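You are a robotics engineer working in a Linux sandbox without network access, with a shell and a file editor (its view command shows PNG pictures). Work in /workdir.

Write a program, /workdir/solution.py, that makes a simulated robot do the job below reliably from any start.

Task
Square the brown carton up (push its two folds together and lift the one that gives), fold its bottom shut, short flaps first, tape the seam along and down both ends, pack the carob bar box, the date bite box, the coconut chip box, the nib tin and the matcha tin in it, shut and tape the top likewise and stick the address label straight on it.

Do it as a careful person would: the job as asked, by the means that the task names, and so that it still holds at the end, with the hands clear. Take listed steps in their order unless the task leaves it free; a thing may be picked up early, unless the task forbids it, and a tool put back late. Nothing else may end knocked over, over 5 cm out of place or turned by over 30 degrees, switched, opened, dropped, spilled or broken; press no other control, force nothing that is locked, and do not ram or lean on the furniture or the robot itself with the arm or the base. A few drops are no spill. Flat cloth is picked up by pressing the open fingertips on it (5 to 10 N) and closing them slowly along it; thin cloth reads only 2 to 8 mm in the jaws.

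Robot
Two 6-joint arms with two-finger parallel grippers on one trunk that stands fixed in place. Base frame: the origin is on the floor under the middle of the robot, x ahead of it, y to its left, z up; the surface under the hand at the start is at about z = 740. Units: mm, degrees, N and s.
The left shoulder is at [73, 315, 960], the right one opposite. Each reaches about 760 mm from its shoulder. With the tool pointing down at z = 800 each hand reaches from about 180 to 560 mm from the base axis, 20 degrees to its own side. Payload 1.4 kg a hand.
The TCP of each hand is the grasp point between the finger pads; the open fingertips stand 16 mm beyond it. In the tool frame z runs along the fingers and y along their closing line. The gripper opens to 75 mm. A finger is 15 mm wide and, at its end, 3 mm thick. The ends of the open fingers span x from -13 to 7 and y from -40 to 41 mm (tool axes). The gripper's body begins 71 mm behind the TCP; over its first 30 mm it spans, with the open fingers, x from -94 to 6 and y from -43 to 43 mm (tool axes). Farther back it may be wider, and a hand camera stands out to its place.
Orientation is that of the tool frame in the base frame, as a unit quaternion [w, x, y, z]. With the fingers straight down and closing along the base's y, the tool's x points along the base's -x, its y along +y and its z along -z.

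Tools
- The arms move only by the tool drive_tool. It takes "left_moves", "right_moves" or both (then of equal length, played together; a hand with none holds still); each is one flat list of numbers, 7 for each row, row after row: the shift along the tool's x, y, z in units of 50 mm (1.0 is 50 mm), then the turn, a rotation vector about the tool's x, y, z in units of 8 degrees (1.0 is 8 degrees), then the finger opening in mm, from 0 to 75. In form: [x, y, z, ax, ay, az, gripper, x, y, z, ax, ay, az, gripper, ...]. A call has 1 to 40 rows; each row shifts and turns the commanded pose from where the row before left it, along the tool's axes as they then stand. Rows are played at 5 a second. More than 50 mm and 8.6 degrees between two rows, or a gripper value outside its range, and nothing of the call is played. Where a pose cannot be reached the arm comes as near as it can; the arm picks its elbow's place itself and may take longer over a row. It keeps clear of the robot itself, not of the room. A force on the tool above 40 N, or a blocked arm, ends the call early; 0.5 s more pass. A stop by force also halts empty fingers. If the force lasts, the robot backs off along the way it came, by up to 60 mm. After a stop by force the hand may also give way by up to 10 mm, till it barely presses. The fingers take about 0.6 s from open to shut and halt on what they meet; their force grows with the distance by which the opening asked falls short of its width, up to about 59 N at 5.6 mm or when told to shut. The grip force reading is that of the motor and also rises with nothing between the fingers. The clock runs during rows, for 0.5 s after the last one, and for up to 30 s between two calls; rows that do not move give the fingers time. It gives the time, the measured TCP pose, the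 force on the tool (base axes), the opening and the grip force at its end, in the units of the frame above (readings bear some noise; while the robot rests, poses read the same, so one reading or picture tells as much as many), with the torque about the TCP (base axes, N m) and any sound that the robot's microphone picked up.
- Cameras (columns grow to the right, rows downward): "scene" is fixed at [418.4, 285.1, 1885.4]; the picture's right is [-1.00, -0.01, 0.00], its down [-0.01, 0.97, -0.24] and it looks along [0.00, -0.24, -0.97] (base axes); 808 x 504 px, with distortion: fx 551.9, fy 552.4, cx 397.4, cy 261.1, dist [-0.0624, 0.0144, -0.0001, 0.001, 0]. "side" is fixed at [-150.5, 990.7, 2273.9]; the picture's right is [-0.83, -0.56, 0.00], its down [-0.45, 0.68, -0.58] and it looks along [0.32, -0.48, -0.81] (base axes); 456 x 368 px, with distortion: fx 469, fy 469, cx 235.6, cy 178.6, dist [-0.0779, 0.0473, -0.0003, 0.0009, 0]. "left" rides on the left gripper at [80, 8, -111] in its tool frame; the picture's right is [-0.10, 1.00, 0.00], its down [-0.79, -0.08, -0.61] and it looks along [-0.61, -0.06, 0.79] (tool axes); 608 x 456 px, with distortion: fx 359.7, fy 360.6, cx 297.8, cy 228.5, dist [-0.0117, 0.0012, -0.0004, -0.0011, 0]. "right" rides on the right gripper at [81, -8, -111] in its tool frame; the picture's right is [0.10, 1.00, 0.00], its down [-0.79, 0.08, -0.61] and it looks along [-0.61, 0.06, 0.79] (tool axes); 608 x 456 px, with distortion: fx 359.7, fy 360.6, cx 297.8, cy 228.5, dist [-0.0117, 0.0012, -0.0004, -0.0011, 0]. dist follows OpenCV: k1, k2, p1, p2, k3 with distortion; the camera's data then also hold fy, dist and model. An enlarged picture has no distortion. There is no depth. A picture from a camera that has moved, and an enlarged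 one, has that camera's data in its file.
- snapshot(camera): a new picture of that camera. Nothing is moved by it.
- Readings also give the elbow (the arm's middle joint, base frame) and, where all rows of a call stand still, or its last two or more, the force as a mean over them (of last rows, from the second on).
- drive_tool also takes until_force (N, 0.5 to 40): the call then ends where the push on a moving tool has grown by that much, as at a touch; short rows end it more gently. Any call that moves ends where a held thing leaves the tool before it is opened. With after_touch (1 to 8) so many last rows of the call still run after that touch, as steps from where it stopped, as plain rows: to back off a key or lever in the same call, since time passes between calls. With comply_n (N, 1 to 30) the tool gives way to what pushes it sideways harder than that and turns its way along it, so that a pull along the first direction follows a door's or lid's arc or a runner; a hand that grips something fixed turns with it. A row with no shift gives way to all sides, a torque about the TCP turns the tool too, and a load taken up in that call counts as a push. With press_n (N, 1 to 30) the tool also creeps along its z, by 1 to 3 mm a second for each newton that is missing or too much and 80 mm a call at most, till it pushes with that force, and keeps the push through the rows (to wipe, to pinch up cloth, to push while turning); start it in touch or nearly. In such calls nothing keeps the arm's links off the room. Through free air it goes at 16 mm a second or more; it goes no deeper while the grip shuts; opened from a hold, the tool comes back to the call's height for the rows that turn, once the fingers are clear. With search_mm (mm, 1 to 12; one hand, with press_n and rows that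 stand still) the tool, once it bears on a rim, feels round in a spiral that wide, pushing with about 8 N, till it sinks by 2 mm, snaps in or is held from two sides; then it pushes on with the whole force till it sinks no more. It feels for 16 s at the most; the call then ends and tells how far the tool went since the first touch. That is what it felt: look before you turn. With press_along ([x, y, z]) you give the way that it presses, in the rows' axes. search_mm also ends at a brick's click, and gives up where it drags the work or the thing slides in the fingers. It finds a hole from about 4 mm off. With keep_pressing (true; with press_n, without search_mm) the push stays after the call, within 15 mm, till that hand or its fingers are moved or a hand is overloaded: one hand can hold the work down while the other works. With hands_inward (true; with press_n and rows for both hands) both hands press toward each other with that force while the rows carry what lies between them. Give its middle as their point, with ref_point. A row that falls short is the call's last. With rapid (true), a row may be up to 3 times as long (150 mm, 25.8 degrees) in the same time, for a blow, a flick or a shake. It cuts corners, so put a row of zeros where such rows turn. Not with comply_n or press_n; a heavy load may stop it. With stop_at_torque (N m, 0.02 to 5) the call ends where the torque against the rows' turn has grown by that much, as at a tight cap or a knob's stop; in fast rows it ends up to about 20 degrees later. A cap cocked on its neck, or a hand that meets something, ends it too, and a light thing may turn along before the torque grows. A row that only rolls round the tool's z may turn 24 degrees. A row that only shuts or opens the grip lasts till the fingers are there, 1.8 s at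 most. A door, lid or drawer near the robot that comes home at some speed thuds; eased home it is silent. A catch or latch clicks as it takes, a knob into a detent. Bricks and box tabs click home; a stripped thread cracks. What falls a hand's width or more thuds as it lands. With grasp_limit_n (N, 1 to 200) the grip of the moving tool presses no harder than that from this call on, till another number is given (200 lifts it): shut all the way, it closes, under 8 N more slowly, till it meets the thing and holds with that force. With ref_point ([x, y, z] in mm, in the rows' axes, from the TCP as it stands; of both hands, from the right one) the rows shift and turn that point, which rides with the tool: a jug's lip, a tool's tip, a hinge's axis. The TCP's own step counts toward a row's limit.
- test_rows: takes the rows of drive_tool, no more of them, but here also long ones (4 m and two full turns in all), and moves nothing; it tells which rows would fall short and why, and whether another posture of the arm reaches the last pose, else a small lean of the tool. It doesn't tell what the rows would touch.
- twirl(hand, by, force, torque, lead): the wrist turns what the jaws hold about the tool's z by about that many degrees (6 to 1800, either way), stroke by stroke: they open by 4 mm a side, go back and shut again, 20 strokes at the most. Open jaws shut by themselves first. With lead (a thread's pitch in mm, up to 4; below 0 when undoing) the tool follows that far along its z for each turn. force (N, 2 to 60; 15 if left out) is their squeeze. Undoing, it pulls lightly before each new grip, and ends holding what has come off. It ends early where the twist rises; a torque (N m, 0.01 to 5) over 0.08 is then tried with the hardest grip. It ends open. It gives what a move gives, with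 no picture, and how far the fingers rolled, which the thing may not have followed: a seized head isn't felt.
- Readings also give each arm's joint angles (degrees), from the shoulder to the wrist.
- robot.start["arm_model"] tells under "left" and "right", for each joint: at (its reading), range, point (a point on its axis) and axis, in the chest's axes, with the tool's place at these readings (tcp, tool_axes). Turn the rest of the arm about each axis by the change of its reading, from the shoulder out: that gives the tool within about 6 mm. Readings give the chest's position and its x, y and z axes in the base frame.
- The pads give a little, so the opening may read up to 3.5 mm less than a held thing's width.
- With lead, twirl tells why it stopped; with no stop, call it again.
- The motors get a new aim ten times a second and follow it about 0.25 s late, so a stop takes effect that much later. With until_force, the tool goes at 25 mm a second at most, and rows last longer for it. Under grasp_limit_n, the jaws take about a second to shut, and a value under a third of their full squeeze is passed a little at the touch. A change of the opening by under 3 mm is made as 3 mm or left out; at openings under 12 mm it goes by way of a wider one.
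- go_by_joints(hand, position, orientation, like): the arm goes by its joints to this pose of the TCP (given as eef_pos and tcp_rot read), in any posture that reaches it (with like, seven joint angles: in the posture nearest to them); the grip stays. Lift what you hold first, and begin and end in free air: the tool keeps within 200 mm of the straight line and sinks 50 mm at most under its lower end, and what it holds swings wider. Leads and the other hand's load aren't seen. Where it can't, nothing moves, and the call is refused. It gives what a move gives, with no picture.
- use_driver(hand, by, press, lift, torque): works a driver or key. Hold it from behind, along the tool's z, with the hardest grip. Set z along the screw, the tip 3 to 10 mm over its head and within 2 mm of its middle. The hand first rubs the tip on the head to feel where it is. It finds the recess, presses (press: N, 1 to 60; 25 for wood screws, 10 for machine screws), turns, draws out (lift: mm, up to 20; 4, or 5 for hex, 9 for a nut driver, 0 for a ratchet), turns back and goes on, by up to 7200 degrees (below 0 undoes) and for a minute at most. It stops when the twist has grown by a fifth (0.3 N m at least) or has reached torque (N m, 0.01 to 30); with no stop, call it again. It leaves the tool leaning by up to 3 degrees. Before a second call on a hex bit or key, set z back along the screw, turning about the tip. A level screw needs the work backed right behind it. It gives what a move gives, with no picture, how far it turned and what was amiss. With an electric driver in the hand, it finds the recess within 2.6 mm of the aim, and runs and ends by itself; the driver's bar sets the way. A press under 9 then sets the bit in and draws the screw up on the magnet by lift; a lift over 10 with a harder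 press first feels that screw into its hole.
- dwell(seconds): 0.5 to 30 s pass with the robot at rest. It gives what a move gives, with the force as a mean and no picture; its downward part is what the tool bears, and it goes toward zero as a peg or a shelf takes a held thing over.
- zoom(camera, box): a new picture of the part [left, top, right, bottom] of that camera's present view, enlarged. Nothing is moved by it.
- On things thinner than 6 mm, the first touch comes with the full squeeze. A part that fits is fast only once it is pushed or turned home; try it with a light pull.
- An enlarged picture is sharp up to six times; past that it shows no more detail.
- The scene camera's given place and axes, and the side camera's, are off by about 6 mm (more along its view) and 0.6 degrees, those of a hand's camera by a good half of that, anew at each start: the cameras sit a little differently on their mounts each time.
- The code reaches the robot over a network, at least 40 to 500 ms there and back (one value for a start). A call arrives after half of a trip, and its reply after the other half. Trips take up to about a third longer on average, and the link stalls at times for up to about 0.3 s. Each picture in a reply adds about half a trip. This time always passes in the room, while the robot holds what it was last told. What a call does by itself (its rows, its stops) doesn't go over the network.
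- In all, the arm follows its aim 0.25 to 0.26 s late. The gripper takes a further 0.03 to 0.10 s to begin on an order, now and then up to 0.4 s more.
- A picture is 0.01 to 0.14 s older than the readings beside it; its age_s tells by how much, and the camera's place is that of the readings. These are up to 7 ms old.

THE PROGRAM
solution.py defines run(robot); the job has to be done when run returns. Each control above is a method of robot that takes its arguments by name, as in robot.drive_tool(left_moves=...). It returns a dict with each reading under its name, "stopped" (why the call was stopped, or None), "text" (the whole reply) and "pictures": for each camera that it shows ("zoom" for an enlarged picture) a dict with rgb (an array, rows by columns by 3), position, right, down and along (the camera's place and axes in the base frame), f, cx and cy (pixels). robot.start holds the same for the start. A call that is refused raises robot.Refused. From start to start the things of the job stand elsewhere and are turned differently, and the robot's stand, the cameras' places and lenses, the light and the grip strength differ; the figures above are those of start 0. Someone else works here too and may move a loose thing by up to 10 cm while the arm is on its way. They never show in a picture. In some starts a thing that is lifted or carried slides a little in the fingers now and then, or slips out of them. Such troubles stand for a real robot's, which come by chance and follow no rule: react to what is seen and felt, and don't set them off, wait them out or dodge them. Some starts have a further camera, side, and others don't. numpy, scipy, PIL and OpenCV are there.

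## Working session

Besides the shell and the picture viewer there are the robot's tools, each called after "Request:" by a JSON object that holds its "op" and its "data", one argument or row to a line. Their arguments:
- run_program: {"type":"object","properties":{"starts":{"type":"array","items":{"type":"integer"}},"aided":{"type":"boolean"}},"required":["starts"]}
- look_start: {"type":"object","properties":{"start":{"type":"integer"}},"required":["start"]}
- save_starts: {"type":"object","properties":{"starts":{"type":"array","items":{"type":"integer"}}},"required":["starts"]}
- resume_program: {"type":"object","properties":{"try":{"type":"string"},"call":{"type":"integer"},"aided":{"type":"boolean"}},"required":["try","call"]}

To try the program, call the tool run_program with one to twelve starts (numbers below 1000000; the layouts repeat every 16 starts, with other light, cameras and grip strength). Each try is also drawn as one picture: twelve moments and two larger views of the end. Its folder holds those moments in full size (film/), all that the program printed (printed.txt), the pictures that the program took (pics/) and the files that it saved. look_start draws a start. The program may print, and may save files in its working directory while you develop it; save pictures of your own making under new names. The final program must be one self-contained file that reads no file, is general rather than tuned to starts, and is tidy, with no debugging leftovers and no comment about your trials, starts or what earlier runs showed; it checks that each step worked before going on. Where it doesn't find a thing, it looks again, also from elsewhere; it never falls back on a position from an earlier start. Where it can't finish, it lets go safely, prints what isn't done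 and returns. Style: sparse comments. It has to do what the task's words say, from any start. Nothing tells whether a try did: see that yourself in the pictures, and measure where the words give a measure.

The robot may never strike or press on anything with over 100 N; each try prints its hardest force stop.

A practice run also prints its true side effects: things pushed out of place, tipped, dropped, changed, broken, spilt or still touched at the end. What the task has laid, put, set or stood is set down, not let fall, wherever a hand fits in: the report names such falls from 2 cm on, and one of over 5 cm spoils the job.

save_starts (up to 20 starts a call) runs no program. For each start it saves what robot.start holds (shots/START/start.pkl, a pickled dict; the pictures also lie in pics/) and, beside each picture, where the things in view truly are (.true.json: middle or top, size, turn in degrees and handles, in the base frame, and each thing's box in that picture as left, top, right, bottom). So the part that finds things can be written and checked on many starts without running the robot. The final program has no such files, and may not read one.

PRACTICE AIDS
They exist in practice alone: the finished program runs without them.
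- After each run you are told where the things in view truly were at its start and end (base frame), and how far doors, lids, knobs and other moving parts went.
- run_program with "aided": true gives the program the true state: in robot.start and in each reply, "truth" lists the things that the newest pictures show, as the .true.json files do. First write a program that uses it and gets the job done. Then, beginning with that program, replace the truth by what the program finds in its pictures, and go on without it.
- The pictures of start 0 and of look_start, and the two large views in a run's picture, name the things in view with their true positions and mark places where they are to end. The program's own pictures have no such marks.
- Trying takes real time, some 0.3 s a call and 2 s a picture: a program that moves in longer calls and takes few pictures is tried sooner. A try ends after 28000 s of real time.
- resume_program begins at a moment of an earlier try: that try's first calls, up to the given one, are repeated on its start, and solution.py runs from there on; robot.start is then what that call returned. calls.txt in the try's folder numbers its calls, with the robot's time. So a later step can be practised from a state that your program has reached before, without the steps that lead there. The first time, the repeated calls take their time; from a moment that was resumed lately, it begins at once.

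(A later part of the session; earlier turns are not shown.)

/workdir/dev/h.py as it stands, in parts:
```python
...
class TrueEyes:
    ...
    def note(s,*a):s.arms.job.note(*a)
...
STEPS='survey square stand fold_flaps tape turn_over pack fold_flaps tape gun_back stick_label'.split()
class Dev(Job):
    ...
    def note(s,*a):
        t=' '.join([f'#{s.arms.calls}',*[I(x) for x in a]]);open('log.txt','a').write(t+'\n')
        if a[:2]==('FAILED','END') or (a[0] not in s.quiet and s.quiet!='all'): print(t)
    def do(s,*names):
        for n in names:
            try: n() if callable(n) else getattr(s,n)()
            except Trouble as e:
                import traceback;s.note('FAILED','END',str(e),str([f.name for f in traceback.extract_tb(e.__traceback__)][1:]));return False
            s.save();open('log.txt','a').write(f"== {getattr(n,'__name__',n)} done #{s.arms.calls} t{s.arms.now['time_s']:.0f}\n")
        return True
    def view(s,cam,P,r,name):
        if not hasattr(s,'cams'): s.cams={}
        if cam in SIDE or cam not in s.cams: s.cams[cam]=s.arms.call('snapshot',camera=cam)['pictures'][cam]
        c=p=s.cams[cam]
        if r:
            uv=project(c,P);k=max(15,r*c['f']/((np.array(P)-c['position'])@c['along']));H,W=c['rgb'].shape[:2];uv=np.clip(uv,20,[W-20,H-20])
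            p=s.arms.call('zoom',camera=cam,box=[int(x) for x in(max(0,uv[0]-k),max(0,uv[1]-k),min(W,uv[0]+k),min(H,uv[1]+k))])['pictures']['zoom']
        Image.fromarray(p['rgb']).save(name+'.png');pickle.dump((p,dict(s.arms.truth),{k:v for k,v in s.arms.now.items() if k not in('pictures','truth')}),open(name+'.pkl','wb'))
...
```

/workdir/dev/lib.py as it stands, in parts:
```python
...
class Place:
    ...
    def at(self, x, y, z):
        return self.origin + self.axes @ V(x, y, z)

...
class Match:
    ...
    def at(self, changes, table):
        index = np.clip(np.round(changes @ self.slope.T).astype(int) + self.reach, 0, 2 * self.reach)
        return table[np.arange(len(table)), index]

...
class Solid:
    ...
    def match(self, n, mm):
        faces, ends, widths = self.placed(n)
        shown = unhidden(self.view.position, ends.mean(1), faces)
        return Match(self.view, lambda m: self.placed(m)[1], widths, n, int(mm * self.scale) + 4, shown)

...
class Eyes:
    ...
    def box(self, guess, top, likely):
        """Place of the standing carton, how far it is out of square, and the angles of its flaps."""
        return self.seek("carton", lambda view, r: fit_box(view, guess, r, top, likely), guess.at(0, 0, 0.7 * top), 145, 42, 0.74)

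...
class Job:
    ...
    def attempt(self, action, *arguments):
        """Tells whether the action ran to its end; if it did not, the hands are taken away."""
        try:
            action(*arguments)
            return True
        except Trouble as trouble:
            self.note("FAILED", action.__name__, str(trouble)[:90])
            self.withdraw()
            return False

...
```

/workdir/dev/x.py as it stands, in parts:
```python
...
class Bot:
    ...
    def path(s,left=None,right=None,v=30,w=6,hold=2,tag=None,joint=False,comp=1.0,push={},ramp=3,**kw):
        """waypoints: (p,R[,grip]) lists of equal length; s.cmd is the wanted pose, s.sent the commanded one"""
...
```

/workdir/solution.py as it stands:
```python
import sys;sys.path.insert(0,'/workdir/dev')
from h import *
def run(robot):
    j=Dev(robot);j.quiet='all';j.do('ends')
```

```bash
cd /workdir && cat src/c2_eyes.py
```

```text
TALL, SHORT = 179.0, 106.0  # height of the shut end, bottom up and bottom down
BOARD, FEEDER = 8, 75
# Width, length and height of the goods, and their hues
GOODS = {"carob bar box": ((50, 120, 32), -90), "date bite box": ((48, 95, 36), 14), "coconut chip box": ((45, 90, 36), 132),
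         "nib tin": ((54, 54, 38), -36), "matcha tin": ((54, 54, 38), 72)}
RED = -38
GUN = Pattern([drum(37, 8.5, 36, [57]), block((-152, -23), (-28.5, -6.5), (22, 52))])
SLOTS = Pattern([block((51 * s, 122 * s), (-3, 3), [12]) for s in (1, -1)])


def good_pattern(name):
    w, l, h = GOODS[name][0]
    zs = (BOARD + 4, BOARD + h)
    if w == l:
        return Pattern([drum(0, 0, w / 2, zs)], [drum(0, 0, 0.41 * w, zs[1:])])
    return Pattern([block((-w / 2, w / 2), (-l / 2, l / 2), zs)], [block((-0.3 * w, 0.3 * w), (-0.43 * l, 0.43 * l), zs[1:])])


def see_good(view, name, guess, radius):
    """Of the two ways round, the one is given that suits the left hand's wrist."""
    (w, l, _), hue = GOODS[name]
    least = 0.8 * view.wood if 0 < hue < 30 else 0.15
    place, score = good_pattern(name).find(view, view.hue(hue, least), guess, radius, 0 if w == l else 90 if radius > 60 else 25)
    square = heading(place.origin - shoulder("left")) + 90
    yaw = square if w == l else square + wrap(place.yaw - square + 12, 180) - 12 if radius > 60 else place.yaw
    return Place(*place.origin[:2], yaw), score


def see_gun(view, guess, radius):
    place, score = GUN.find(view, view.hue(RED, 0.3), guess, radius, 180 if radius > 200 else 35)
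    return Place(*place.origin[:2], wrap(place.yaw)), score


def see_label(view, guess, radius, height=FEEDER):
    """The label's x points from its overhanging end to the feeder."""
    light = cv2.morphologyEx(view.colour[..., 0], cv2.MORPH_CLOSE, np.ones((int(4 * view.scale(guess.origin)) | 1,) * 2))
    level = np.median(light[view.brown]) if view.brown.any() else np.median(light)
    white = np.clip((light - level + 0.5) / 0.6, 0, 1) * np.clip((0.8 * view.wood - np.abs(view.colour[..., 1])) / 0.12, 0, 1)
    pattern = Pattern([block((-57, 57), (-38, 38), [height])], border=12)
    place, score = pattern.find(view, white.astype(np.float32), guess, radius, 90 if radius > 60 else 20)
    away = heading(place.origin - shoulder("right"))
    return Place(*place.origin[:2], wrap(place.yaw - away, 180) + away), score


def fit_flat(view, guess, radius, degrees, scaled=False):
    """Place of the flat carton, how well it shows, and by what share it looks too large."""
    def model(n):
        return guess.at(n[0], n[1], 0) + FLAT_ENDS * (1 + n[3] / 100) @ rz(guess.yaw + n[2]).T

    scale, n = view.scale(guess.origin), np.zeros(4)
    coarse = Match(view, model, FLAT_WIDTHS, n, int(scale * (1.5 * radius + 5 * degrees)) + 8)
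    n = coarse.best(grid((radius, 2), (radius, 2), (degrees, 0.7), (0, 1)), 2 * scale)
    for sigmas in ((4, 3, 3, 2), (2, 1.5, 1.5)):
        n = n + Match(view, model, FLAT_WIDTHS, n, 12).refine(V(20, 20, 5, 2 if scaled else 0.01), n * V(0, 0, 0, 1), sigmas)
    return guess.moved(*n[:3]), Match(view, model, FLAT_WIDTHS, n, 6).score(), n[3] / 100


def find_flat(view, guess, radius):
    light, size = view.colour[..., 0], int(12 * view.scale(guess.origin)) | 1
    dark = cv2.morphologyEx(light, cv2.MORPH_BLACKHAT, np.ones((size, size)))
    among_card = cv2.blur(view.brown.astype(np.float32), (3 * size, 3 * size)) > 0.6
    slots = SLOTS.find(view, np.clip(dark / 0.8, 0, 1) * among_card, guess, radius, 90)[0]
    place, score, _ = max((fit_flat(view, slots.moved(yaw=turn).moved(y=40), 10, 2) for turn in (0, 180)), key=lambda fit: fit[1])
    return Place(*place.origin[:2], wrap(place.yaw)), score


def outline(face):
    return [(a, b, 0) for a, b in zip(face, np.roll(face, -1, 0))]


def standing(top, shear, angles):
    """Faces and lines of the standing carton; the flaps are the far and near long ones, then the left and right short ones."""
    faces, lines = [], []
    for (out, half, wide, hinge), angle in zip(((V(1, 0, 0), 77, 107, 2), (V(-1, 0, 0), 77, 107, 2),
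                                               (V(0, 1, 0), 112, 72, 5.7), (V(0, -1, 0), 112, 72, 5.7)), angles):
        across, foot, edge = np.cross(UP, out), out * (half + 1), out * half + UP * (top - hinge)
        tip = edge + 75 * (np.cos(rad(angle)) * UP - np.sin(rad(angle)) * out)
        wall = V(*[foot + s * (wide + 6) * across + z * UP for s, z in ((-1, top - hinge), (-1, 0), (1, 0), (1, top - hinge))])
        flap = V(edge - wide * across, tip - wide * across, tip + wide * across, edge + wide * across)
        faces += [wall, flap]
        lines += outline(wall)[1:] + outline(flap)[:3]
    skew = V((1, np.sin(rad(shear)), 0), (0, 1, 0), (0, 0, 1))
    ends, widths = pieces(lines)
    return V(*faces) @ skew, ends @ skew, widths


def shut(top, shear):
    """Faces and lines of the carton with its upper end shut."""
    ring = V((78, 113, 0), (-78, 113, 0), (-78, -113, 0), (78, -113, 0)) @ V((1, np.sin(rad(shear)), 0), (0, 1, 0), (0, 0, 1))
    lid = ring + (top - 1) * UP
    walls = [V(a, b, b + (top - 1) * UP, a + (top - 1) * UP) for a, b in zip(ring, np.roll(ring, -1, 0))]
    return V(lid, *walls), *pieces([line for wall in walls for line in outline(wall)[:3]])


def lying(angle):
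    """Faces and lines of the opened carton that lies on a long wall."""
    rise = 150 * V(0, -np.cos(rad(angle)), np.sin(rad(angle))) + 3.5 * UP
    ring, x = [V(0, 111, 0), V(0, -111, 0), V(0, -111, 0) + rise, V(0, 111, 0) + rise], V(1, 0, 0)
    faces = V(*[(a - 124 * x, a + 124 * x, b + 124 * x, b - 124 * x) for a, b in zip(ring, np.roll(ring, -1, 0))])
    lines = []
    for s in (1, -1):
        lines += [(rise + a, rise + b, width) for a, b, width in (
            (V(126 * s, -107, 0), V(126 * s, 107, 0), 0), (V(50.7 * s, -107, 0), V(50.7 * s, 107, 0), 3),
            (V(-50, 111 * s, 0), V(50, 111 * s, 0), 0), (V(51, 107 * s, 0), V(126, 107 * s, 0), 0),
            (V(-51, 107 * s, 0), V(-126, 107 * s, 0), 0))]
        lines += [(V(-124, 112 * s, 1), V(124, 112 * s, 1), 0), (V(126 * s, -107, 2), V(126 * s, 107, 2), 0)]
        lines += [(V(122 * s, y, 3), V(122 * s, y, -6) + rise, 0) for y in (111, -111)]
    return faces, *pieces(lines)


def unhidden(eye, points, faces):
    ray = eye - points
    ray /= np.linalg.norm(ray, axis=1)[:, None]
    shown = np.ones(len(points), bool)
    for corner, u, _, v in faces:
        normal = np.cross(u - corner, v - corner)
        distance = (corner - points) @ normal / (ray @ normal + 1e-9)
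        hit = (points + distance[:, None] * ray - corner) @ np.linalg.pinv(V(u - corner, v - corner))
        shown &= ~((distance > 8) & np.all((hit > 0) & (hit < 1), 1))
    return shown


class Solid:
    """Fits a carton to a view. Its numbers are x, y and yaw from the guess, then those of its shape."""

    def __init__(self, view, shape, guess, numbers):
        self.view, self.shape, self.guess, self.start = view, shape, guess, np.r_[0, 0, 0, numbers].astype(float)
        self.n, self.scale = self.start.copy(), view.scale(guess.origin + 100 * UP)

    def placed(self, n):
        place = self.guess.moved(*n[:3])
        faces, ends, widths = self.shape(*n[3:])
        return place.origin + faces @ place.axes.T, place.origin + ends @ place.axes.T, widths

    def match(self, n, mm):
        faces, ends, widths = self.placed(n)
        shown = unhidden(self.view.position, ends.mean(1), faces)
        return Match(self.view, lambda m: self.placed(m)[1], widths, n, int(mm * self.scale) + 4, shown)

    def locate(self, radius, degrees):
        changes = grid((radius, 3), (radius, 3), (degrees, 1.5))
        changes = np.c_[changes, np.zeros((len(changes), len(self.n) - 3))]
        self.n += self.match(self.n, 1.5 * radius + 2.5 * degrees).best(changes, 3 * self.scale)

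    def scan(self, i, values):
        """Tries the values for one number, with a slight liking for the expected one."""
        def worth(value):
            match = self.match(np.where(np.arange(len(self.n)) == i, value, self.n), 3)
            moving = np.abs(match.slope[:, i]) > 0
            share = (match.strength[moving].max(1).sum() + 2) / (match.seen[moving].max(1).sum() + 3)
            return share - min(0.09, 0.003 * abs(value - self.start[i]))

        self.n[i] = max(values, key=worth)

    def refine(self, spread):
        for sigmas in ((3, 2.5, 2), (2, 1.5, 1.5)):
            self.n += self.match(self.n, 8).refine(np.r_[8, 8, 3, spread], 0 * self.n, V(*sigmas) * self.scale)
        return self.guess.moved(*self.n[:3]), self.match(self.n, 3).score()


def fit_tube(view, guess, radius):
    solid = Solid(view, lying, guess, [90])
    solid.locate(radius, 15)
    place, score = solid.refine([4])
    return (place, solid.n[3]), score


def fit_box(view, guess, radius, top, likely):
    """Begins with the likely flaps, and with other shapes and turns only if they fit badly."""
    flaps = likely[0]
    shapes = [[0, *angles] for angles in likely] + [[-7, *flaps], [7, *flaps], [0, *flaps[:2], 0, 0], [0, 0, 0, 55, 55], [-20, 0, 0, 0, 0]]
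    turns = (0, 36, -36, 72, -72)
    starts = [(0, shape) for shape in shapes] if radius < 100 else [(a, shape) for shape in shapes[:2] for a in turns]
    fits = []
    for turn, shape in starts:
        solid = Solid(view, lambda shear, *angles: standing(top, shear, angles), guess.moved(yaw=turn), shape)
        solid.locate(radius, 18)
        for stage in range(3):
            for i in range(4, 8) if stage else ():
                solid.scan(i, np.arange(-18, 91, 6))
            solid.refine([3, 3, 3, 3, 3])
            solid.locate(6, 3)
            place, score = solid.refine([3, 4, 4, 4, 4])
            surprise = np.minimum(np.abs(solid.n[4:] - flaps), 40).sum()
            fits.append(((place, solid.n[3], solid.n[4:].copy()), score - 0.0005 * surprise))
        if max(score for _, score in fits) > 0.845:
            break
    return max(fits, key=lambda fit: fit[1])


def fit_shut(view, guess, radius, top):
    fits = []
    for shear in (0, -4, 4):
        solid = Solid(view, lambda shear: shut(top, shear), guess, [shear])
        solid.locate(radius, 18)
        fits.append(solid.refine([2]))
    return max(fits, key=lambda fit: fit[1])


def tape_share(view, box, top):
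    """Along what share of the seam tape shows: a band that is unlike the card beside it, and no dark gap."""
    spots = V(*[[box.at(x, y, top) for x in (-55, -48, -8, -4, 0, 4, 8, 48, 55)] for y in range(-96, 97, 4)])
    pixels = view.project(spots)
    colour, seen = view.sample(view.colour, pixels), view.sample(view.open, pixels).min(1) > 0.5
    change = colour[:, 2:7] - np.median(colour[:, [0, 1, 7, 8]], axis=1)[:, None]
    taped = (np.linalg.norm(change.mean(1) * V(0.6, 1, 1), axis=1) > 0.045) & (change[..., 0].min(1) > -0.4)
    taped &= np.abs(colour[:, 1, 0] - colour[:, 7, 0]) < 0.2
    return taped[seen].sum() / max(seen.sum(), 25)


def sight_flat(view, flat):
    """Finds the flat carton in a hand's picture; gives its points, and the picture's lines that they lie on."""
    ends = flat.origin + FLAT_ENDS @ flat.axes.T

    def model(n):
        return view.position + ((ends - view.position) @ view.axes - n[3:]) @ from_rotvec(n[:3]) @ view.axes.T

    n, still = np.zeros(6), (0, 1)
    n += Match(view, model, FLAT_WIDTHS, n, 90).best(grid((11, 0.5), (11, 0.5), (9, 1), still, still, still), 3)
    n += Match(view, model, FLAT_WIDTHS, n, 30).best(grid((1.5, 0.3), (1.5, 0.3), (2, 0.5), still, still, (24, 4)), 2)
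    rough = np.r_[n[:3], 0, 0, 0]
    for sigmas in ((6, 5, 4, 4, 3), (4, 3, 2.5, 2, 2), (2, 2, 1.5, 1.5)):
        n += Match(view, model, FLAT_WIDTHS, n, 16).refine(V(3, 3, 3, 15, 15, 15), n - rough, sigmas)
    match = Match(view, model, FLAT_WIDTHS, n, 8)
    offset, trust = match.targets(np.zeros(6), 1.5)
    if match.score() > 0.52 and trust.sum() > 15:
        return ends.mean(1), match.middle + offset[:, None] * match.normal, match.normal * np.sqrt(trust)[:, None]


def fit_build(hand, sightings):
    """The arm's build that explains the sightings (joints, view, points, pixels, normals); drops those that stay far off."""
    def errors(numbers):
        build = Build(hand, numbers)
        for q, view, points, pixels, normals in sightings:
            view.position, view.axes = build.camera(q, *view.given)
            yield np.sum((view.project(points) - pixels) * normals, 1)

    while len(sightings) >= 4:
        fit = least_squares(lambda x: np.concatenate([*errors(x), 3 * x / Build.SPREAD]), np.zeros(18), loss="soft_l1",
                            f_scale=1.5, x_scale=Build.SPREAD, max_nfev=30)
        misfit = [np.linalg.norm(error) / np.linalg.norm(sighting[4]) for error, sighting in zip(errors(fit.x), sightings)]
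        if max(misfit) < 2.5:
            return Build(hand, fit.x)
        del sightings[np.argmax(misfit)]
    return Build(hand)


def vantages(hand, target, count):
    """Postures, as different as can be, in which the hand's camera looks at the target."""
    rng, found = np.random.default_rng(0), []
    for yaw, pitch, lean, roll, distance in rng.uniform((-135, -15, -30, -60, 240), (135, 40, 30, 60, 340), (1500, 5)):
        R = rz(yaw) @ ry(-pitch) @ rx(lean) @ DOWN @ rz(roll)
        p = target - R @ (V(80, 8 * SIDE[hand], -111) + distance * V(-0.39, 0, 0.92))
        q, room = ik(hand, p, R)
        if room > 12 and 865 < p[2] < 970 and 230 < p[0] < 510 and -130 < p[1] * SIDE[hand] < 330 and links(hand, q)[3][2] > 950:
            found.append((p, R, q * V(2, 1, 1, 1, 1, 0.6)))
    chosen = found[:1]
    while len(chosen) < min(count, len(found)):
        chosen.append(max(found, key=lambda a: min(np.linalg.norm(a[2] - b[2]) for b in chosen)))
    return [(p, R, 75) for p, R, q in sorted(chosen, key=lambda a: a[2][5])]


def rim(xs, ys):
    corners = V((xs[0], ys[0]), (xs[1], ys[0]), (xs[1], ys[1]), (xs[0], ys[1]))
    return np.vstack([np.linspace(a, b, 16, endpoint=False) for a, b, _ in outline(corners)])


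FLAT_RIM = rim((-125, 125), (-183, 183))


class Room:
    """The bare table, from a view in which the carton still lies flat."""
    CENTRE, HALF, STEP = V(450, -100, TABLE + 3), 700, 3

    def __init__(self, view, flat):
        brown, known = view.plan(view.brown.astype(np.float32), self.CENTRE, self.HALF, self.STEP)
        bare = ((brown > 0.5) & (known > 0.5)).astype(np.uint8)
        carton = cv2.fillConvexPoly(np.zeros_like(bare), cv2.convexHull(self.cells(flat.origin + FLAT_ENDS[:, 0] @ flat.axes.T)), 1)
        carton = cv2.dilate(carton, np.ones((3, 3)))
        parts = ndimage.label(cv2.morphologyEx(bare | carton, cv2.MORPH_OPEN, np.ones((4, 4))))[0]
        bare = parts == parts[tuple(self.cells(flat.origin)[::-1])]
        wood = cv2.morphologyEx((bare & (carton == 0)).astype(np.uint8), cv2.MORPH_OPEN, np.ones((4, 4)))
        table = cv2.fillConvexPoly(np.zeros_like(carton), cv2.convexHull(cv2.findNonZero(wood)), 1)
        self.inland = (ndimage.distance_transform_edt(table) - ndimage.distance_transform_edt(1 - table)) * self.STEP
        taken = ndimage.binary_opening(~bare & (self.inland > 12) & (known > 0.5), np.ones((5, 5)))
        self.space = (ndimage.distance_transform_edt(~taken) - ndimage.distance_transform_edt(taken)) * self.STEP

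    def cells(self, points):
        n = self.HALF // self.STEP
        return np.clip(np.round((points[..., :2] - self.CENTRE[:2]) / self.STEP) + n, 0, 2 * n).astype(np.int32)

    def least(self, chart, places, points):
        """Least value of the chart under the points, for each place (x, y, yaw)."""
        x, y, yaw = np.moveaxis(places[..., None], -2, 0)
        spots = x + 1j * y + np.exp(1j * rad(yaw)) * (points @ [1, 1j])
        cells = self.cells(np.stack([spots.real, spots.imag], -1))
        return chart[cells[..., 1], cells[..., 0]].min(-1)

    def slack(self, middles):
        """By how many millimetres the flat carton, with its middle at these places, lies well enough to be squared."""
        yaw = middles[..., 2]
        x, y = middles[..., 0] - 75 * np.sin(rad(yaw)), middles[..., 1] + 75 * np.cos(rad(yaw))
        return np.min([self.least(self.space, middles, FLAT_RIM) - 2, self.least(self.space, middles, rim((-12, 12), (-204, 204))) - 5,
                       self.least(self.inland, middles, rim((-60, 60), (-215, 215))),
                       x - 358, 450 - x, y + 125, 100 - y, (492 + 1.9 * yaw - x - 0.9 * y) / 1.3,
                       3 * (yaw + 10 - np.maximum(y - 30, 0) / 8), 3 * (20 - yaw)], 0)

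    def next_slide(self, middle):
        """End of the next straight slide on the way to a good place; None once the carton lies well."""
        here = middle.numbers()
        if self.slack(here) >= 0:
            return None
        ticks = [np.arange(low, high, step) + (at - low) % step for low, high, step, at in
                 zip((250, -330, -130), (560, 110, 130), (8, 8, 4), here)]
        places = np.stack(np.meshgrid(*ticks, indexing="ij"), -1)
        slack = np.stack([self.slack(part) for part in places])
        clearance = np.stack([self.least(self.space, part, FLAT_RIM) for part in places])
        overhang = np.stack([np.maximum(50 - self.least(self.inland, part, np.zeros((1, 2))), 0) for part in places])
        toll, cost = 1 + np.maximum(10 - clearance, 0) ** 2 / 12 + overhang, 3 * np.maximum(18 - slack, 0) + 1e4 * (slack < 0)
        for _ in range(70):
            cost = np.minimum(cost, ndimage.minimum_filter(cost, 3, mode="nearest") + toll)
        at, steps = np.array([np.argmin(np.abs(t - v)) for t, v in zip(ticks, here)]), grid(*[(1, 1)] * 3)
        if cost[tuple(at)] > 1e4:
            raise Trouble("there is no room to square the carton")
        path = []
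        while not path or cost[path[-1]] < 3 * max(18 - slack[path[-1]], 0) + 1e4 * (slack[path[-1]] < 0):
            near = np.clip(at + steps, 0, V(*cost.shape) - 1).astype(int)
            at = near[np.argmin(cost[tuple(near.T)] + 0.01 * np.abs(steps).sum(1))]
            path.append(tuple(at))
        for i, end in reversed(list(enumerate(path))):
            allowed = min(8, *(clearance[cell] for cell in path[:i + 1])) - 3
            line = np.linspace(here, places[end], 12)[1:]
            if i < 2 or (abs(line[-1, 2] - here[2]) <= 40 and self.least(self.space, line, FLAT_RIM).min() >= allowed):
                return Place(*places[end])

    def nearest(self, wish, points):
        """The place near the wished one at which the points have room."""
        places = wish.numbers() + grid((45, 3), (60, 3), (0, 1))
        shortfall = np.maximum(22 - self.least(self.space, places, points), 0)
        return Place(*places[np.argmin(4 * shortfall + np.linalg.norm(places - wish.numbers(), axis=1))])


class Eyes:
    def __init__(self, arms):
        self.arms = arms
        pictures = arms.robot.start.get("pictures", {})
        self.fixed = {name: View(pictures[name]) for name in ("scene", "side") if name in pictures}
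        self.shift, self.missed = {name: np.zeros(3) for name in self.fixed}, None

    def look(self, camera, around=None, radius=0):
        arms, box = self.arms, None
        if around is not None:
            whole = self.fixed[camera]
            centre, half = whole.project(around - self.shift[camera]), radius * whole.scale(around)
            half = np.minimum(half * whole.size / whole.size[1], whole.size / 2)
            centre = np.clip(centre, half, whole.size - half)
            box = [int(v) for v in (*(centre - half), *(centre + half))]
        reply = arms.call("zoom", camera=camera, box=box) if box else arms.call("snapshot", camera=camera)
        view = View(reply["pictures"]["zoom" if box else camera])
        if camera in SIDE:
            view.position, view.axes = arms.build[camera].camera(arms.joints(camera), *view.given)
        else:
            view.position = view.position + self.shift[camera]
        for h in SIDE:
            view.cover(arms.build[h].links(arms.joints(h)), arms.width(h), own=h == camera)
        return view

    def from_hand(self, target):
        """A view of the target from the nearer hand, held high."""
        hand = "left" if target[1] > 0 else "right"
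        way = target - shoulder(hand)
        p = shoulder(hand) + rz(heading(way)) @ V(300, 0, 70)
        pitch = deg(np.arctan2(np.hypot(*way[:2]) - 230, 1130 - target[2])) - 24
        self.arms.go(hand, (p, rz(heading(way)) @ ry(-np.clip(pitch, 0, 40)) @ DOWN, None), by_joints=True, hold=4)
        view = self.look(hand)
        self.arms.park(hand)
        return view

    def seek(self, what, see, around, size, radius, least):
        """Looks for a thing near where it should be, then farther afield and from elsewhere."""
        wide = max(radius, 130)
        for camera, r in (("scene", radius), *((camera, wide) for camera in self.fixed), (None, wide)):
            view = self.look(camera, around, size + r) if camera else self.from_hand(around)
            found, score = see(view, r)
            self.arms.job.saw(what, camera, view, found, score, least)
            if score > least:
                return found
        raise Trouble(f"the {what} was not found")

    def below(self, hand, see, guess, least):
        """Where a hand that is about to take a thing sees it. Missed twice in one place, it is only hard to see from there."""
        view = self.look(hand)
        found, score = see(view, guess, 45)
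        self.arms.job.saw("below", hand, view, found, score, least, guess)
        if score > least:
            return found
        missed, self.missed = self.missed, guess
        if missed and missed.near(guess, 15, 360):
            return guess
        raise Trouble("it is not where it was")

    def clear_the_view(self):
        """Chooses resting places from which the arms hide little of the table."""
        eye = self.fixed["scene"].position
        table = block(np.linspace(220, 640, 8), np.linspace(-570, 420, 16), (TABLE + 30,))
        points = np.vstack([table, block(np.linspace(270, 560, 6), np.linspace(-170, 150, 6), (TABLE + 250,))])
        rays = (points - eye) / np.linalg.norm(points - eye, axis=1)[:, None]
        for h, s in SIDE.items():
            def hidden(pose):
                centres, radii = zip(*spheres(links(h, ik(h, *pose)[0])))
                return (np.linalg.norm(np.cross((centres - eye)[:, None], rays), axis=2) < V(*radii)[:, None] + 15).any(0).sum()

            places = [(a, shoulder(h) + rz(s * a) @ V(r, 0, 60)) for r in (235, 195, 160) for a in (12, 30, 50, 70)]
            poses = [(p, rz(s * a) @ ry(-15) @ DOWN) for a, p in places if p[1] > -445]
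            self.arms.rest[h] = min(poses, key=hidden)

    def flat(self, guess, radius=30):
        return self.seek("flat carton", lambda view, r: find_flat(view, guess.moved(y=-40), r), guess.at(0, -75, 10), 190, radius, 0.58)

    def first_flat(self):
        """Finds the carton; its size tells how far off the cameras are, and the scene camera sets the frame for all."""
        flat = self.flat(self.flat(Place(420, -20, 0), 330))
        for camera in self.fixed:
            view = self.look(camera, flat.at(0, -75, 10), 230)
            seen, score, excess = fit_flat(view, flat, 45, 2, scaled=True)
            if score > 0.58:
                self.shift[camera] += excess * (seen.origin - view.position) + flat.origin - seen.origin
        return flat

    def calibrate(self, hand, flat):
        """Learns the arm's build from what its camera sees of the flat carton."""
        arms, shots = self.arms, []
        for pose in vantages(hand, flat.at(0, -75, 10), 10):
            arms.go(hand, pose, by_joints=True, speed=45, spin=8, hold=3)
            shots.append((arms.joints(hand), self.look(hand)))
        arms.park(hand)
        for _ in range(2):
            for q, view in shots:
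                view.position, view.axes = arms.build[hand].camera(q, *view.given)
            sightings = [(q, view, *lines) for q, view in shots if (lines := sight_flat(view, flat))]
            arms.build[hand] = fit_build(hand, sightings)
            self.arms.job.note("build", hand, len(sightings), arms.build[hand].numbers)
        arms.by_joints(hand, *arms.rest[hand])
        return len(sightings) >= 6

    def tube(self, guess):
        return self.seek("opened carton", lambda view, r: fit_tube(view, guess, r), guess.at(0, 0, 90), 160, 45, 0.6)

    def box(self, guess, top, likely):
        """Place of the standing carton, how far it is out of square, and the angles of its flaps."""
        return self.seek("carton", lambda view, r: fit_box(view, guess, r, top, likely), guess.at(0, 0, 0.7 * top), 145, 42, 0.74)

    def taped(self, guess, top):
        """Place of the shut carton, or None if no tape shows along its seam."""
        def see(view, radius):
            box, score = fit_shut(view, guess, radius, top)
            return (box, tape_share(view, box, top)), score

        box, share = self.seek("shut carton", see, guess.at(0, 0, 0.7 * top), 145, 42, 0.68)
        return box if share > 0.8 else None

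    def gun(self, guess, radius=40):
        return self.seek("tape gun", lambda view, r: see_gun(view, guess, r), guess.at(0, 0, 50), 150, radius, 0.55)

    def good(self, name, guess, radius=70):
        return self.seek(name, lambda view, r: see_good(view, name, guess, r), guess.at(0, 0, 40), 60, radius, 0.5)

    def label(self, guess, radius=70, height=FEEDER):
        return self.seek("address label", lambda view, r: see_label(view, guess, r, height), guess.at(0, 0, height), 70, radius, 0.6)

    def label_gone(self, place):
        view = self.look("scene", place.at(0, 0, FEEDER), 110)
        found, score = see_label(view, place, 20)
        self.arms.job.saw("address label", "scene", view, found, score, 0.5)
        return score < 0.5
```

```bash
cd /workdir && cat src/c1_view.py; cat lg.sh; cat dev/ed.py
```

```text
class View:
    """A picture with its camera."""

    def __init__(self, picture):
        self.rgb = picture["rgb"]
        self.size = V(*self.rgb.shape[1::-1])
        self.position, self.axes = V(*picture["position"]), V(picture["right"], picture["down"], picture["along"]).T
        self.given = self.position, self.axes
        self.focal, self.centre = V(picture["f"], picture.get("fy") or picture["f"]), V(picture["cx"], picture["cy"])
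        self.dist = np.zeros(5) if picture.get("dist") is None else V(*picture["dist"])
        r, g, b = np.log(self.rgb.astype(np.float32) + 6).transpose(2, 0, 1)
        self.colour = np.dstack([(r + g + b) / 3, r - b, 2 * g - r - b])  # brightness, warmth, greenness
        warmth, greenness = cv2.blur(self.colour[..., 1:], (3, 3)).transpose(2, 0, 1)
        brown = (warmth > 0.3) & (np.abs(greenness) < 0.35)
        self.wood = np.median(warmth[brown]) if brown.any() else 0.6
        self.brown = (warmth > 0.5 * self.wood) & (np.abs(greenness - 0.1) < 0.4)
        grey = cv2.morphologyEx((warmth < 0.5 * self.wood).astype(np.uint8), cv2.MORPH_OPEN, np.ones((13, 13)))
        self.clear = 1 - cv2.dilate(grey, np.ones((9, 9))).astype(np.float32)  # away from grey things
        self.near_brown = cv2.dilate(self.brown.astype(np.float32), np.ones((7, 7)))
        self.open = np.ones_like(self.clear)  # not behind the robot

    def project(self, points):
        d = (np.asarray(points, float) - self.position) @ self.axes
        x, y = np.moveaxis(d[..., :2] / np.maximum(d[..., 2:], 1), -1, 0)
        k1, k2, p1, p2, k3 = self.dist
        r = np.minimum(x * x + y * y, 2)
        g = 1 + r * (k1 + r * (k2 + r * k3))
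        return self.centre + self.focal * np.stack([x * g + 2 * p1 * x * y + p2 * (r + 2 * x * x),
                                                    y * g + 2 * p2 * x * y + p1 * (r + 2 * y * y)], -1)

    def rays(self, pixels):
        n = (np.asarray(pixels, float) - self.centre) / self.focal
        n = cv2.undistortPoints(n.reshape(-1, 1, 2), np.eye(3), self.dist).reshape(n.shape)
        return n @ self.axes[:, :2].T + self.axes[:, 2]

    def on_plane(self, pixels, z):
        d = self.rays(pixels)
        return self.position + d * ((z - self.position[2]) / np.minimum(d[..., 2:], -1e-3))

    def scale(self, point):
        """Pixels to a millimetre."""
        return self.focal[0] / np.maximum((point - self.position) @ self.axes[:, 2], 1)

    def inside(self, pixels, border=0):
        return np.all((pixels >= border) & (pixels <= self.size - 1 - border), -1)

    def sample(self, image, pixels):
        flat = pixels.reshape(len(pixels), -1, 2).astype(np.float32)
        values = cv2.remap(image, flat, None, cv2.INTER_LINEAR, borderMode=cv2.BORDER_REPLICATE)
        return values.reshape(pixels.shape[:-1] + image.shape[2:])

    def cover(self, chain, opening, own=False):
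        """Marks what an arm hides; of its own arm a hand's camera sees only the gripper."""
        *points, p, R = chain
        w = opening / 2
        solids = [[(x, s * y, z) for xs, ys, z in (((-9, 8), (w - 1, w + 5), 18), ((-94, 8), (w - 3, w + 30), -68)) for x in xs for y in ys]
                  for s in (1, -1)] + [[(x, y, z) for x in (-94, 10) for y in (-48, 48) for z in (-68, -95)]]
        for solid in solids:
            corners = p + V(*solid) @ R.T
            if own or self.scale(corners).max() < 5:
                outline = np.clip(self.project(corners), -3000, 3000).astype(np.int32)
                cv2.fillConvexPoly(self.open, cv2.convexHull(outline), 0)
        for centre, radius in [] if own else spheres(chain):
            if self.scale(centre) < 5:
                u, v = np.clip(self.project(centre), -3000, 3000)
                cv2.circle(self.open, (int(u), int(v)), int(radius * self.scale(centre)), 0, -1)
        self.clear *= self.open

    def hue(self, angle, least=0.15):
        """How strongly each pixel has the colour that lies at this angle from warm towards green."""
        along, across = (self.colour[..., 1:] @ rz(angle)[:2, :2].astype(np.float32)).transpose(2, 0, 1)
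        return np.clip((along - np.abs(across) - least) / 0.35, 0, 1)

    def plan(self, image, centre, half, step):
        """The image as it lies on the level plane through centre; rows run along y, columns along x."""
        ticks = np.arange(-(half // step), half // step + 1) * step
        pixels = self.project(centre + np.stack([*np.meshgrid(ticks, ticks), np.zeros((len(ticks),) * 2)], -1))
        blur = max(1, round(step * self.scale(centre)))
        return self.sample(cv2.blur(image, (blur | 1, blur | 1)), pixels), self.sample(self.open, pixels) * self.inside(pixels)


def spheres(chain):
    a, b, c, w, p, R = chain
    stations = (a, b, c, w, p + R @ V(-44, 0, -105))
    return [(point, 48) for line in zip(stations, stations[1:]) for point in np.linspace(*line, 8)] + [
        (p + R @ V(x, 0, -115), 22) for x in (20, 50, 80)]


def block(xs, ys, zs):
    return V(*[(x, y, z) for x in xs for y in ys for z in zs])


def drum(x, y, radius, zs):
    return V(*[(x + radius * np.cos(a), y + radius * np.sin(a), z) for a in rad(np.arange(0, 360, 15)) for z in zs])


class Pattern:
    """Convex solids that stand out in an image, less their holes, which do not; both within the outline count."""

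    def __init__(self, solids, holes=(), border=6):
        self.solids, self.holes, self.border = solids, holes, border
        corners = np.vstack(solids)
        self.height, self.radius = corners[:, 2].max(), np.hypot(*corners[:, :2].T).max() + border

    def stencil(self, view, place, step):
        centre, outlines = place.at(0, 0, self.height), []
        for solid in (*self.solids, *self.holes):
            ray = place.origin + solid @ place.axes.T - view.position
            outlines.append((view.position + ray * (centre[2] - view.position[2]) / ray[:, 2:] - centre)[:, :2] / step)
        n = int(min(max(np.abs(o).max() for o in outlines) + self.border / step + 2, 2 * self.radius / step))
        inner = np.zeros((2 * n + 1,) * 2, np.uint8)
        for i, outline in enumerate(outlines):
            hull = cv2.convexHull(np.round((outline + n) * 8).astype(np.int32))
            cv2.fillConvexPoly(inner, hull, 1 if i < len(self.solids) else 2, shift=3)
        near = cv2.distanceTransform((inner == 0).astype(np.uint8), cv2.DIST_L2, 3) <= self.border / step
        return (inner == 1).astype(np.float32), (near & (inner != 1)).astype(np.float32)

    def search(self, view, image, guess, radius, turns, step):
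        """Best place within radius of the guess, and its contrast from 0 to 1."""
        values, known = view.plan(image, guess.at(0, 0, self.height), radius + 1.3 * self.radius, step)
        known = known.astype(np.float32)
        n, k, best = len(known) // 2, int(radius // step), (-9, guess)
        window = (slice(n - k, n + k + 1),) * 2
        for turn in turns:
            means = []
            for zone, unseen in zip(self.stencil(view, guess.moved(yaw=turn), step), (0.45, 0.4)):
                total, seen = (cv2.filter2D(a, -1, zone / zone.sum(), borderType=cv2.BORDER_CONSTANT)[window]
                               for a in (values * known, known))
                means.append((total + 0.3 * unseen * (1 - seen)) / (seen + 0.3 * (1 - seen)))
            score = means[0] - means[1]
            row, column = np.unravel_index(np.argmax(score), score.shape)
            if score[row, column] > best[0]:
                best = score[row, column], Place(*guess.origin[:2] + step * V(column - k, row - k), guess.yaw + turn)
        return best[::-1]

    def find(self, view, image, guess, radius, degrees):
        for radius, degrees, step, pitch in ((radius, degrees, 2 if radius < 200 else 3, 200 / self.radius),
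                                             (12, min(degrees, 7), 1, 70 / self.radius)):
            guess, score = self.search(view, image, guess, radius, grid((degrees, pitch))[:, 0], step)
        return guess, score


def pieces(lines, length=25):
    """Cuts lines (start, end, width) into short pieces. A width above zero means a dark line, else an edge."""
    ends, widths = [], []
    for a, b, width in lines:
        points = np.linspace(a, b, max(1, round(np.linalg.norm(np.subtract(b, a)) / length)) + 1)
        ends += zip(points, points[1:])
        widths += [width] * (len(points) - 1)
    return np.array(ends), V(*widths)


class Match:
    """How strongly a picture shows each piece of a model, at each distance across it. Model maps numbers to pieces.

    Without a list of the pieces that are shown, the model lies flat, and grey things are taken to hide it.
    """

    def __init__(self, view, model, widths, numbers, reach, shown=None):
        ends = model(numbers)
        uv = view.project(ends)
        along = uv[:, 1] - uv[:, 0]
        length = np.linalg.norm(along, axis=1)
        self.normal = along[:, ::-1] * V(1, -1) / np.maximum(length, 1e-6)[:, None]
        self.middle, self.reach = uv.mean(1), reach
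        self.slope = np.stack([np.sum((view.project(model(numbers + d)).mean(1) - self.middle) * self.normal, 1) / 0.1
                               for d in 0.1 * np.eye(len(numbers))], 1)
        self.offsets = np.arange(-reach, reach + 1)
        grid = (uv[:, 0, None, None] + np.linspace(0.06, 0.94, 20)[:, None] * along[:, None, None]
                + self.offsets[:, None, None] * self.normal[:, None, None])
        profile = view.sample(view.colour, grid).mean(2)
        sharp, soft = (ndimage.gaussian_filter1d(profile, sigma, axis=1, order=1) for sigma in (0.8, 2.5))
        strength = np.maximum(np.linalg.norm(sharp * V(1, 2, 2), axis=2) - np.linalg.norm(soft * V(1, 2, 2), axis=2), 0)
        strength /= strength + 0.008
        for i in np.flatnonzero(widths):
            sigma = np.clip(0.45 * widths[i] * view.scale(ends[i, 0]), 1, 6)
            dark = np.maximum(ndimage.gaussian_filter1d(profile[i, :, 0], sigma, order=2, truncate=5) * sigma ** 2, 0)
            strength[i] = (dark / (dark + 0.015) if widths[i] < 5 else 3 * dark ** 2 / (dark ** 2 + 0.15 ** 2))
        mask, shown = (view.clear, True) if shown is None else (view.open, shown)
        self.seen = (view.sample(mask, grid) * view.inside(grid)).min(2) * ((length > 6) & shown)[:, None]
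        self.strength = strength * self.seen * view.sample(view.near_brown, grid).mean(2)

    def at(self, changes, table):
        index = np.clip(np.round(changes @ self.slope.T).astype(int) + self.reach, 0, 2 * self.reach)
        return table[np.arange(len(table)), index]

    def best(self, changes, blur):
        table = ndimage.gaussian_filter1d(ndimage.maximum_filter1d(self.strength, 2 * int(blur) + 1, axis=1), blur, axis=1)
        return changes[np.argmax(self.at(changes, table).sum(-1))]

    def targets(self, change, sigma):
        """For each piece the distance of the nearest edge, and the trust in it."""
        weight = self.strength ** 3 * np.exp(-0.5 * ((self.offsets - (self.slope @ change)[:, None]) / sigma) ** 2)
        total = weight.sum(1)
        return weight @ self.offsets / (total + 1e-9), total / (total + 0.25)

    def refine(self, spread, lead, sigmas):
        """Change of the numbers that fits best; spread is their uncertainty, lead what they have moved already."""
        change = np.zeros(len(spread))
        for sigma in sigmas:
            target, trust = self.targets(change, sigma)
            J = self.slope * trust[:, None] / 4
            change = np.linalg.solve(J.T @ self.slope + np.diag(spread ** -2.0), J.T @ target - lead / spread ** 2)
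        return change

    def score(self):
        near = slice(self.reach - 2, self.reach + 3)
        seen = self.seen[:, self.reach]
        return np.minimum(self.strength[:, near].max(1), 1) @ seen / max(seen.sum(), 12)


def grid(*axes):
    """All changes within the given (limit, step) pairs."""
    steps = [np.arange(-(limit // step), limit // step + 1) * step for limit, step in axes]
    return np.stack(np.meshgrid(*steps), -1).reshape(-1, len(axes))


def flat_lines():
    def height(y):
        return np.interp(y, [-40, 110], [12.6, 7.2])

    lines = [((-47, 110), (47, 110), 0), ((-51, -260), (51, -260), 0), ((-47, -40), (47, -40), 3)]
    for s in (1, -1):
        lines += [((47 * s, 107), (122 * s, 107), 0), ((51 * s, -257), (126 * s, -257), 0), ((51 * s, -40), (122 * s, -40), 6),
                  ((122 * s, -37), (122 * s, 107), 0), ((126 * s, -257), (126 * s, -43), 0),
                  ((47 * s, -37), (47 * s, 107), 3), ((50.7 * s, -257), (50.7 * s, -43), 3)]
    return pieces([(V(*a, height(a[1])), V(*b, height(b[1])), width) for a, b, width in lines])


FLAT_ENDS, FLAT_WIDTHS = flat_lines()
#!/bin/bash
# lg.sh run [pattern]: short log of every start of a run
for d in /workdir/runs/$1_*; do echo "--- $(basename $d)"; grep -E "${2:-FAILED|STOP|MISSED|!!|==|build}" $d/log.txt | sed -E 's/== ([a-z_]+) done (#[0-9]+) t[0-9]+/\1\2/' | cut -c1-${3:-130} | awk '/^[a-z_]+#/{printf "%s ",$0;n=1;next}{if(n)print "";n=0;print}END{if(n)print ""}'; done
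class Ed:
    def __init__(s,p): s.p='/workdir/'+p;s.s=open(s.p).read()
    def swap(s,start,end,new):
        a=s.s.index(start);b=s.s.index(end,a+1) if end else len(s.s);s.s=s.s[:a]+new+s.s[b:];return s
    def rep(s,a,b,n=1):
        assert s.s.count(a)==n or n==0,(s.s.count(a),a);s.s=s.s.replace(a,b);return s
    def __enter__(s): return s
    def __exit__(s,t,*a):
        if t is None: open(s.p,'w').write(s.s)
```

```bash
cd /workdir && cp -r src src_old4 && cat > build.py <<'E'
import glob,sys,re
code=''.join(open(f).read() for f in sorted(glob.glob('/workdir/src/*.py')))
open('/workdir/dev/lib.py','w').write(code)
def strip(code):
    L=[l for l in code.split('\n') if not re.match(r'\s*(self\.note|self\.arms\.job\.(note|saw))\(',l)]
    for i,l in enumerate(L):
        if l.strip()=='except Trouble as trouble:':
            ind=len(l)-len(l.lstrip());j=i+1
            while j<len(L) and len(L[j])-len(L[j].lstrip())>ind: j+=1
            if 'trouble' not in ' '.join(L[i+1:j]): L[i]=l.replace(' as trouble','')
    out='\n'.join(L);compile(out,'solution.py','exec');assert '.note(' not in out and 'arms.job' not in out
    return out
if len(sys.argv)>1 and sys.argv[1]=='final': open('/workdir/solution.py','w').write(strip(code))
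else: open('/workdir/solution.py','w').write("import sys;sys.path.insert(0,'/workdir/dev')\nfrom h import *\n"+sys.stdin.read())
E
python build.py final && wc solution.py && python -m pyflakes solution.py 2>&1 | head; cat > batch.sh <<'E'
#!/bin/bash
cd /workdir; python build.py <<'F'
def run(robot):
    j=Dev(robot);j.quiet='all'
    if j.do(*STEPS): j.view('scene',j.box.at(0,0,100),170,'end')
    else: j.view('scene',j.box.at(0,0,100),230,'end')
F
E
chmod +x batch.sh; ./batch.sh; cat solution.py
```

```text
 1850 11625 91501 solution.py
python3.13: No module named pyflakes
import sys;sys.path.insert(0,'/workdir/dev')
from h import *
def run(robot):
    j=Dev(robot);j.quiet='all'
    if j.do(*STEPS): j.view('scene',j.box.at(0,0,100),170,'end')
    else: j.view('scene',j.box.at(0,0,100),230,'end')
```

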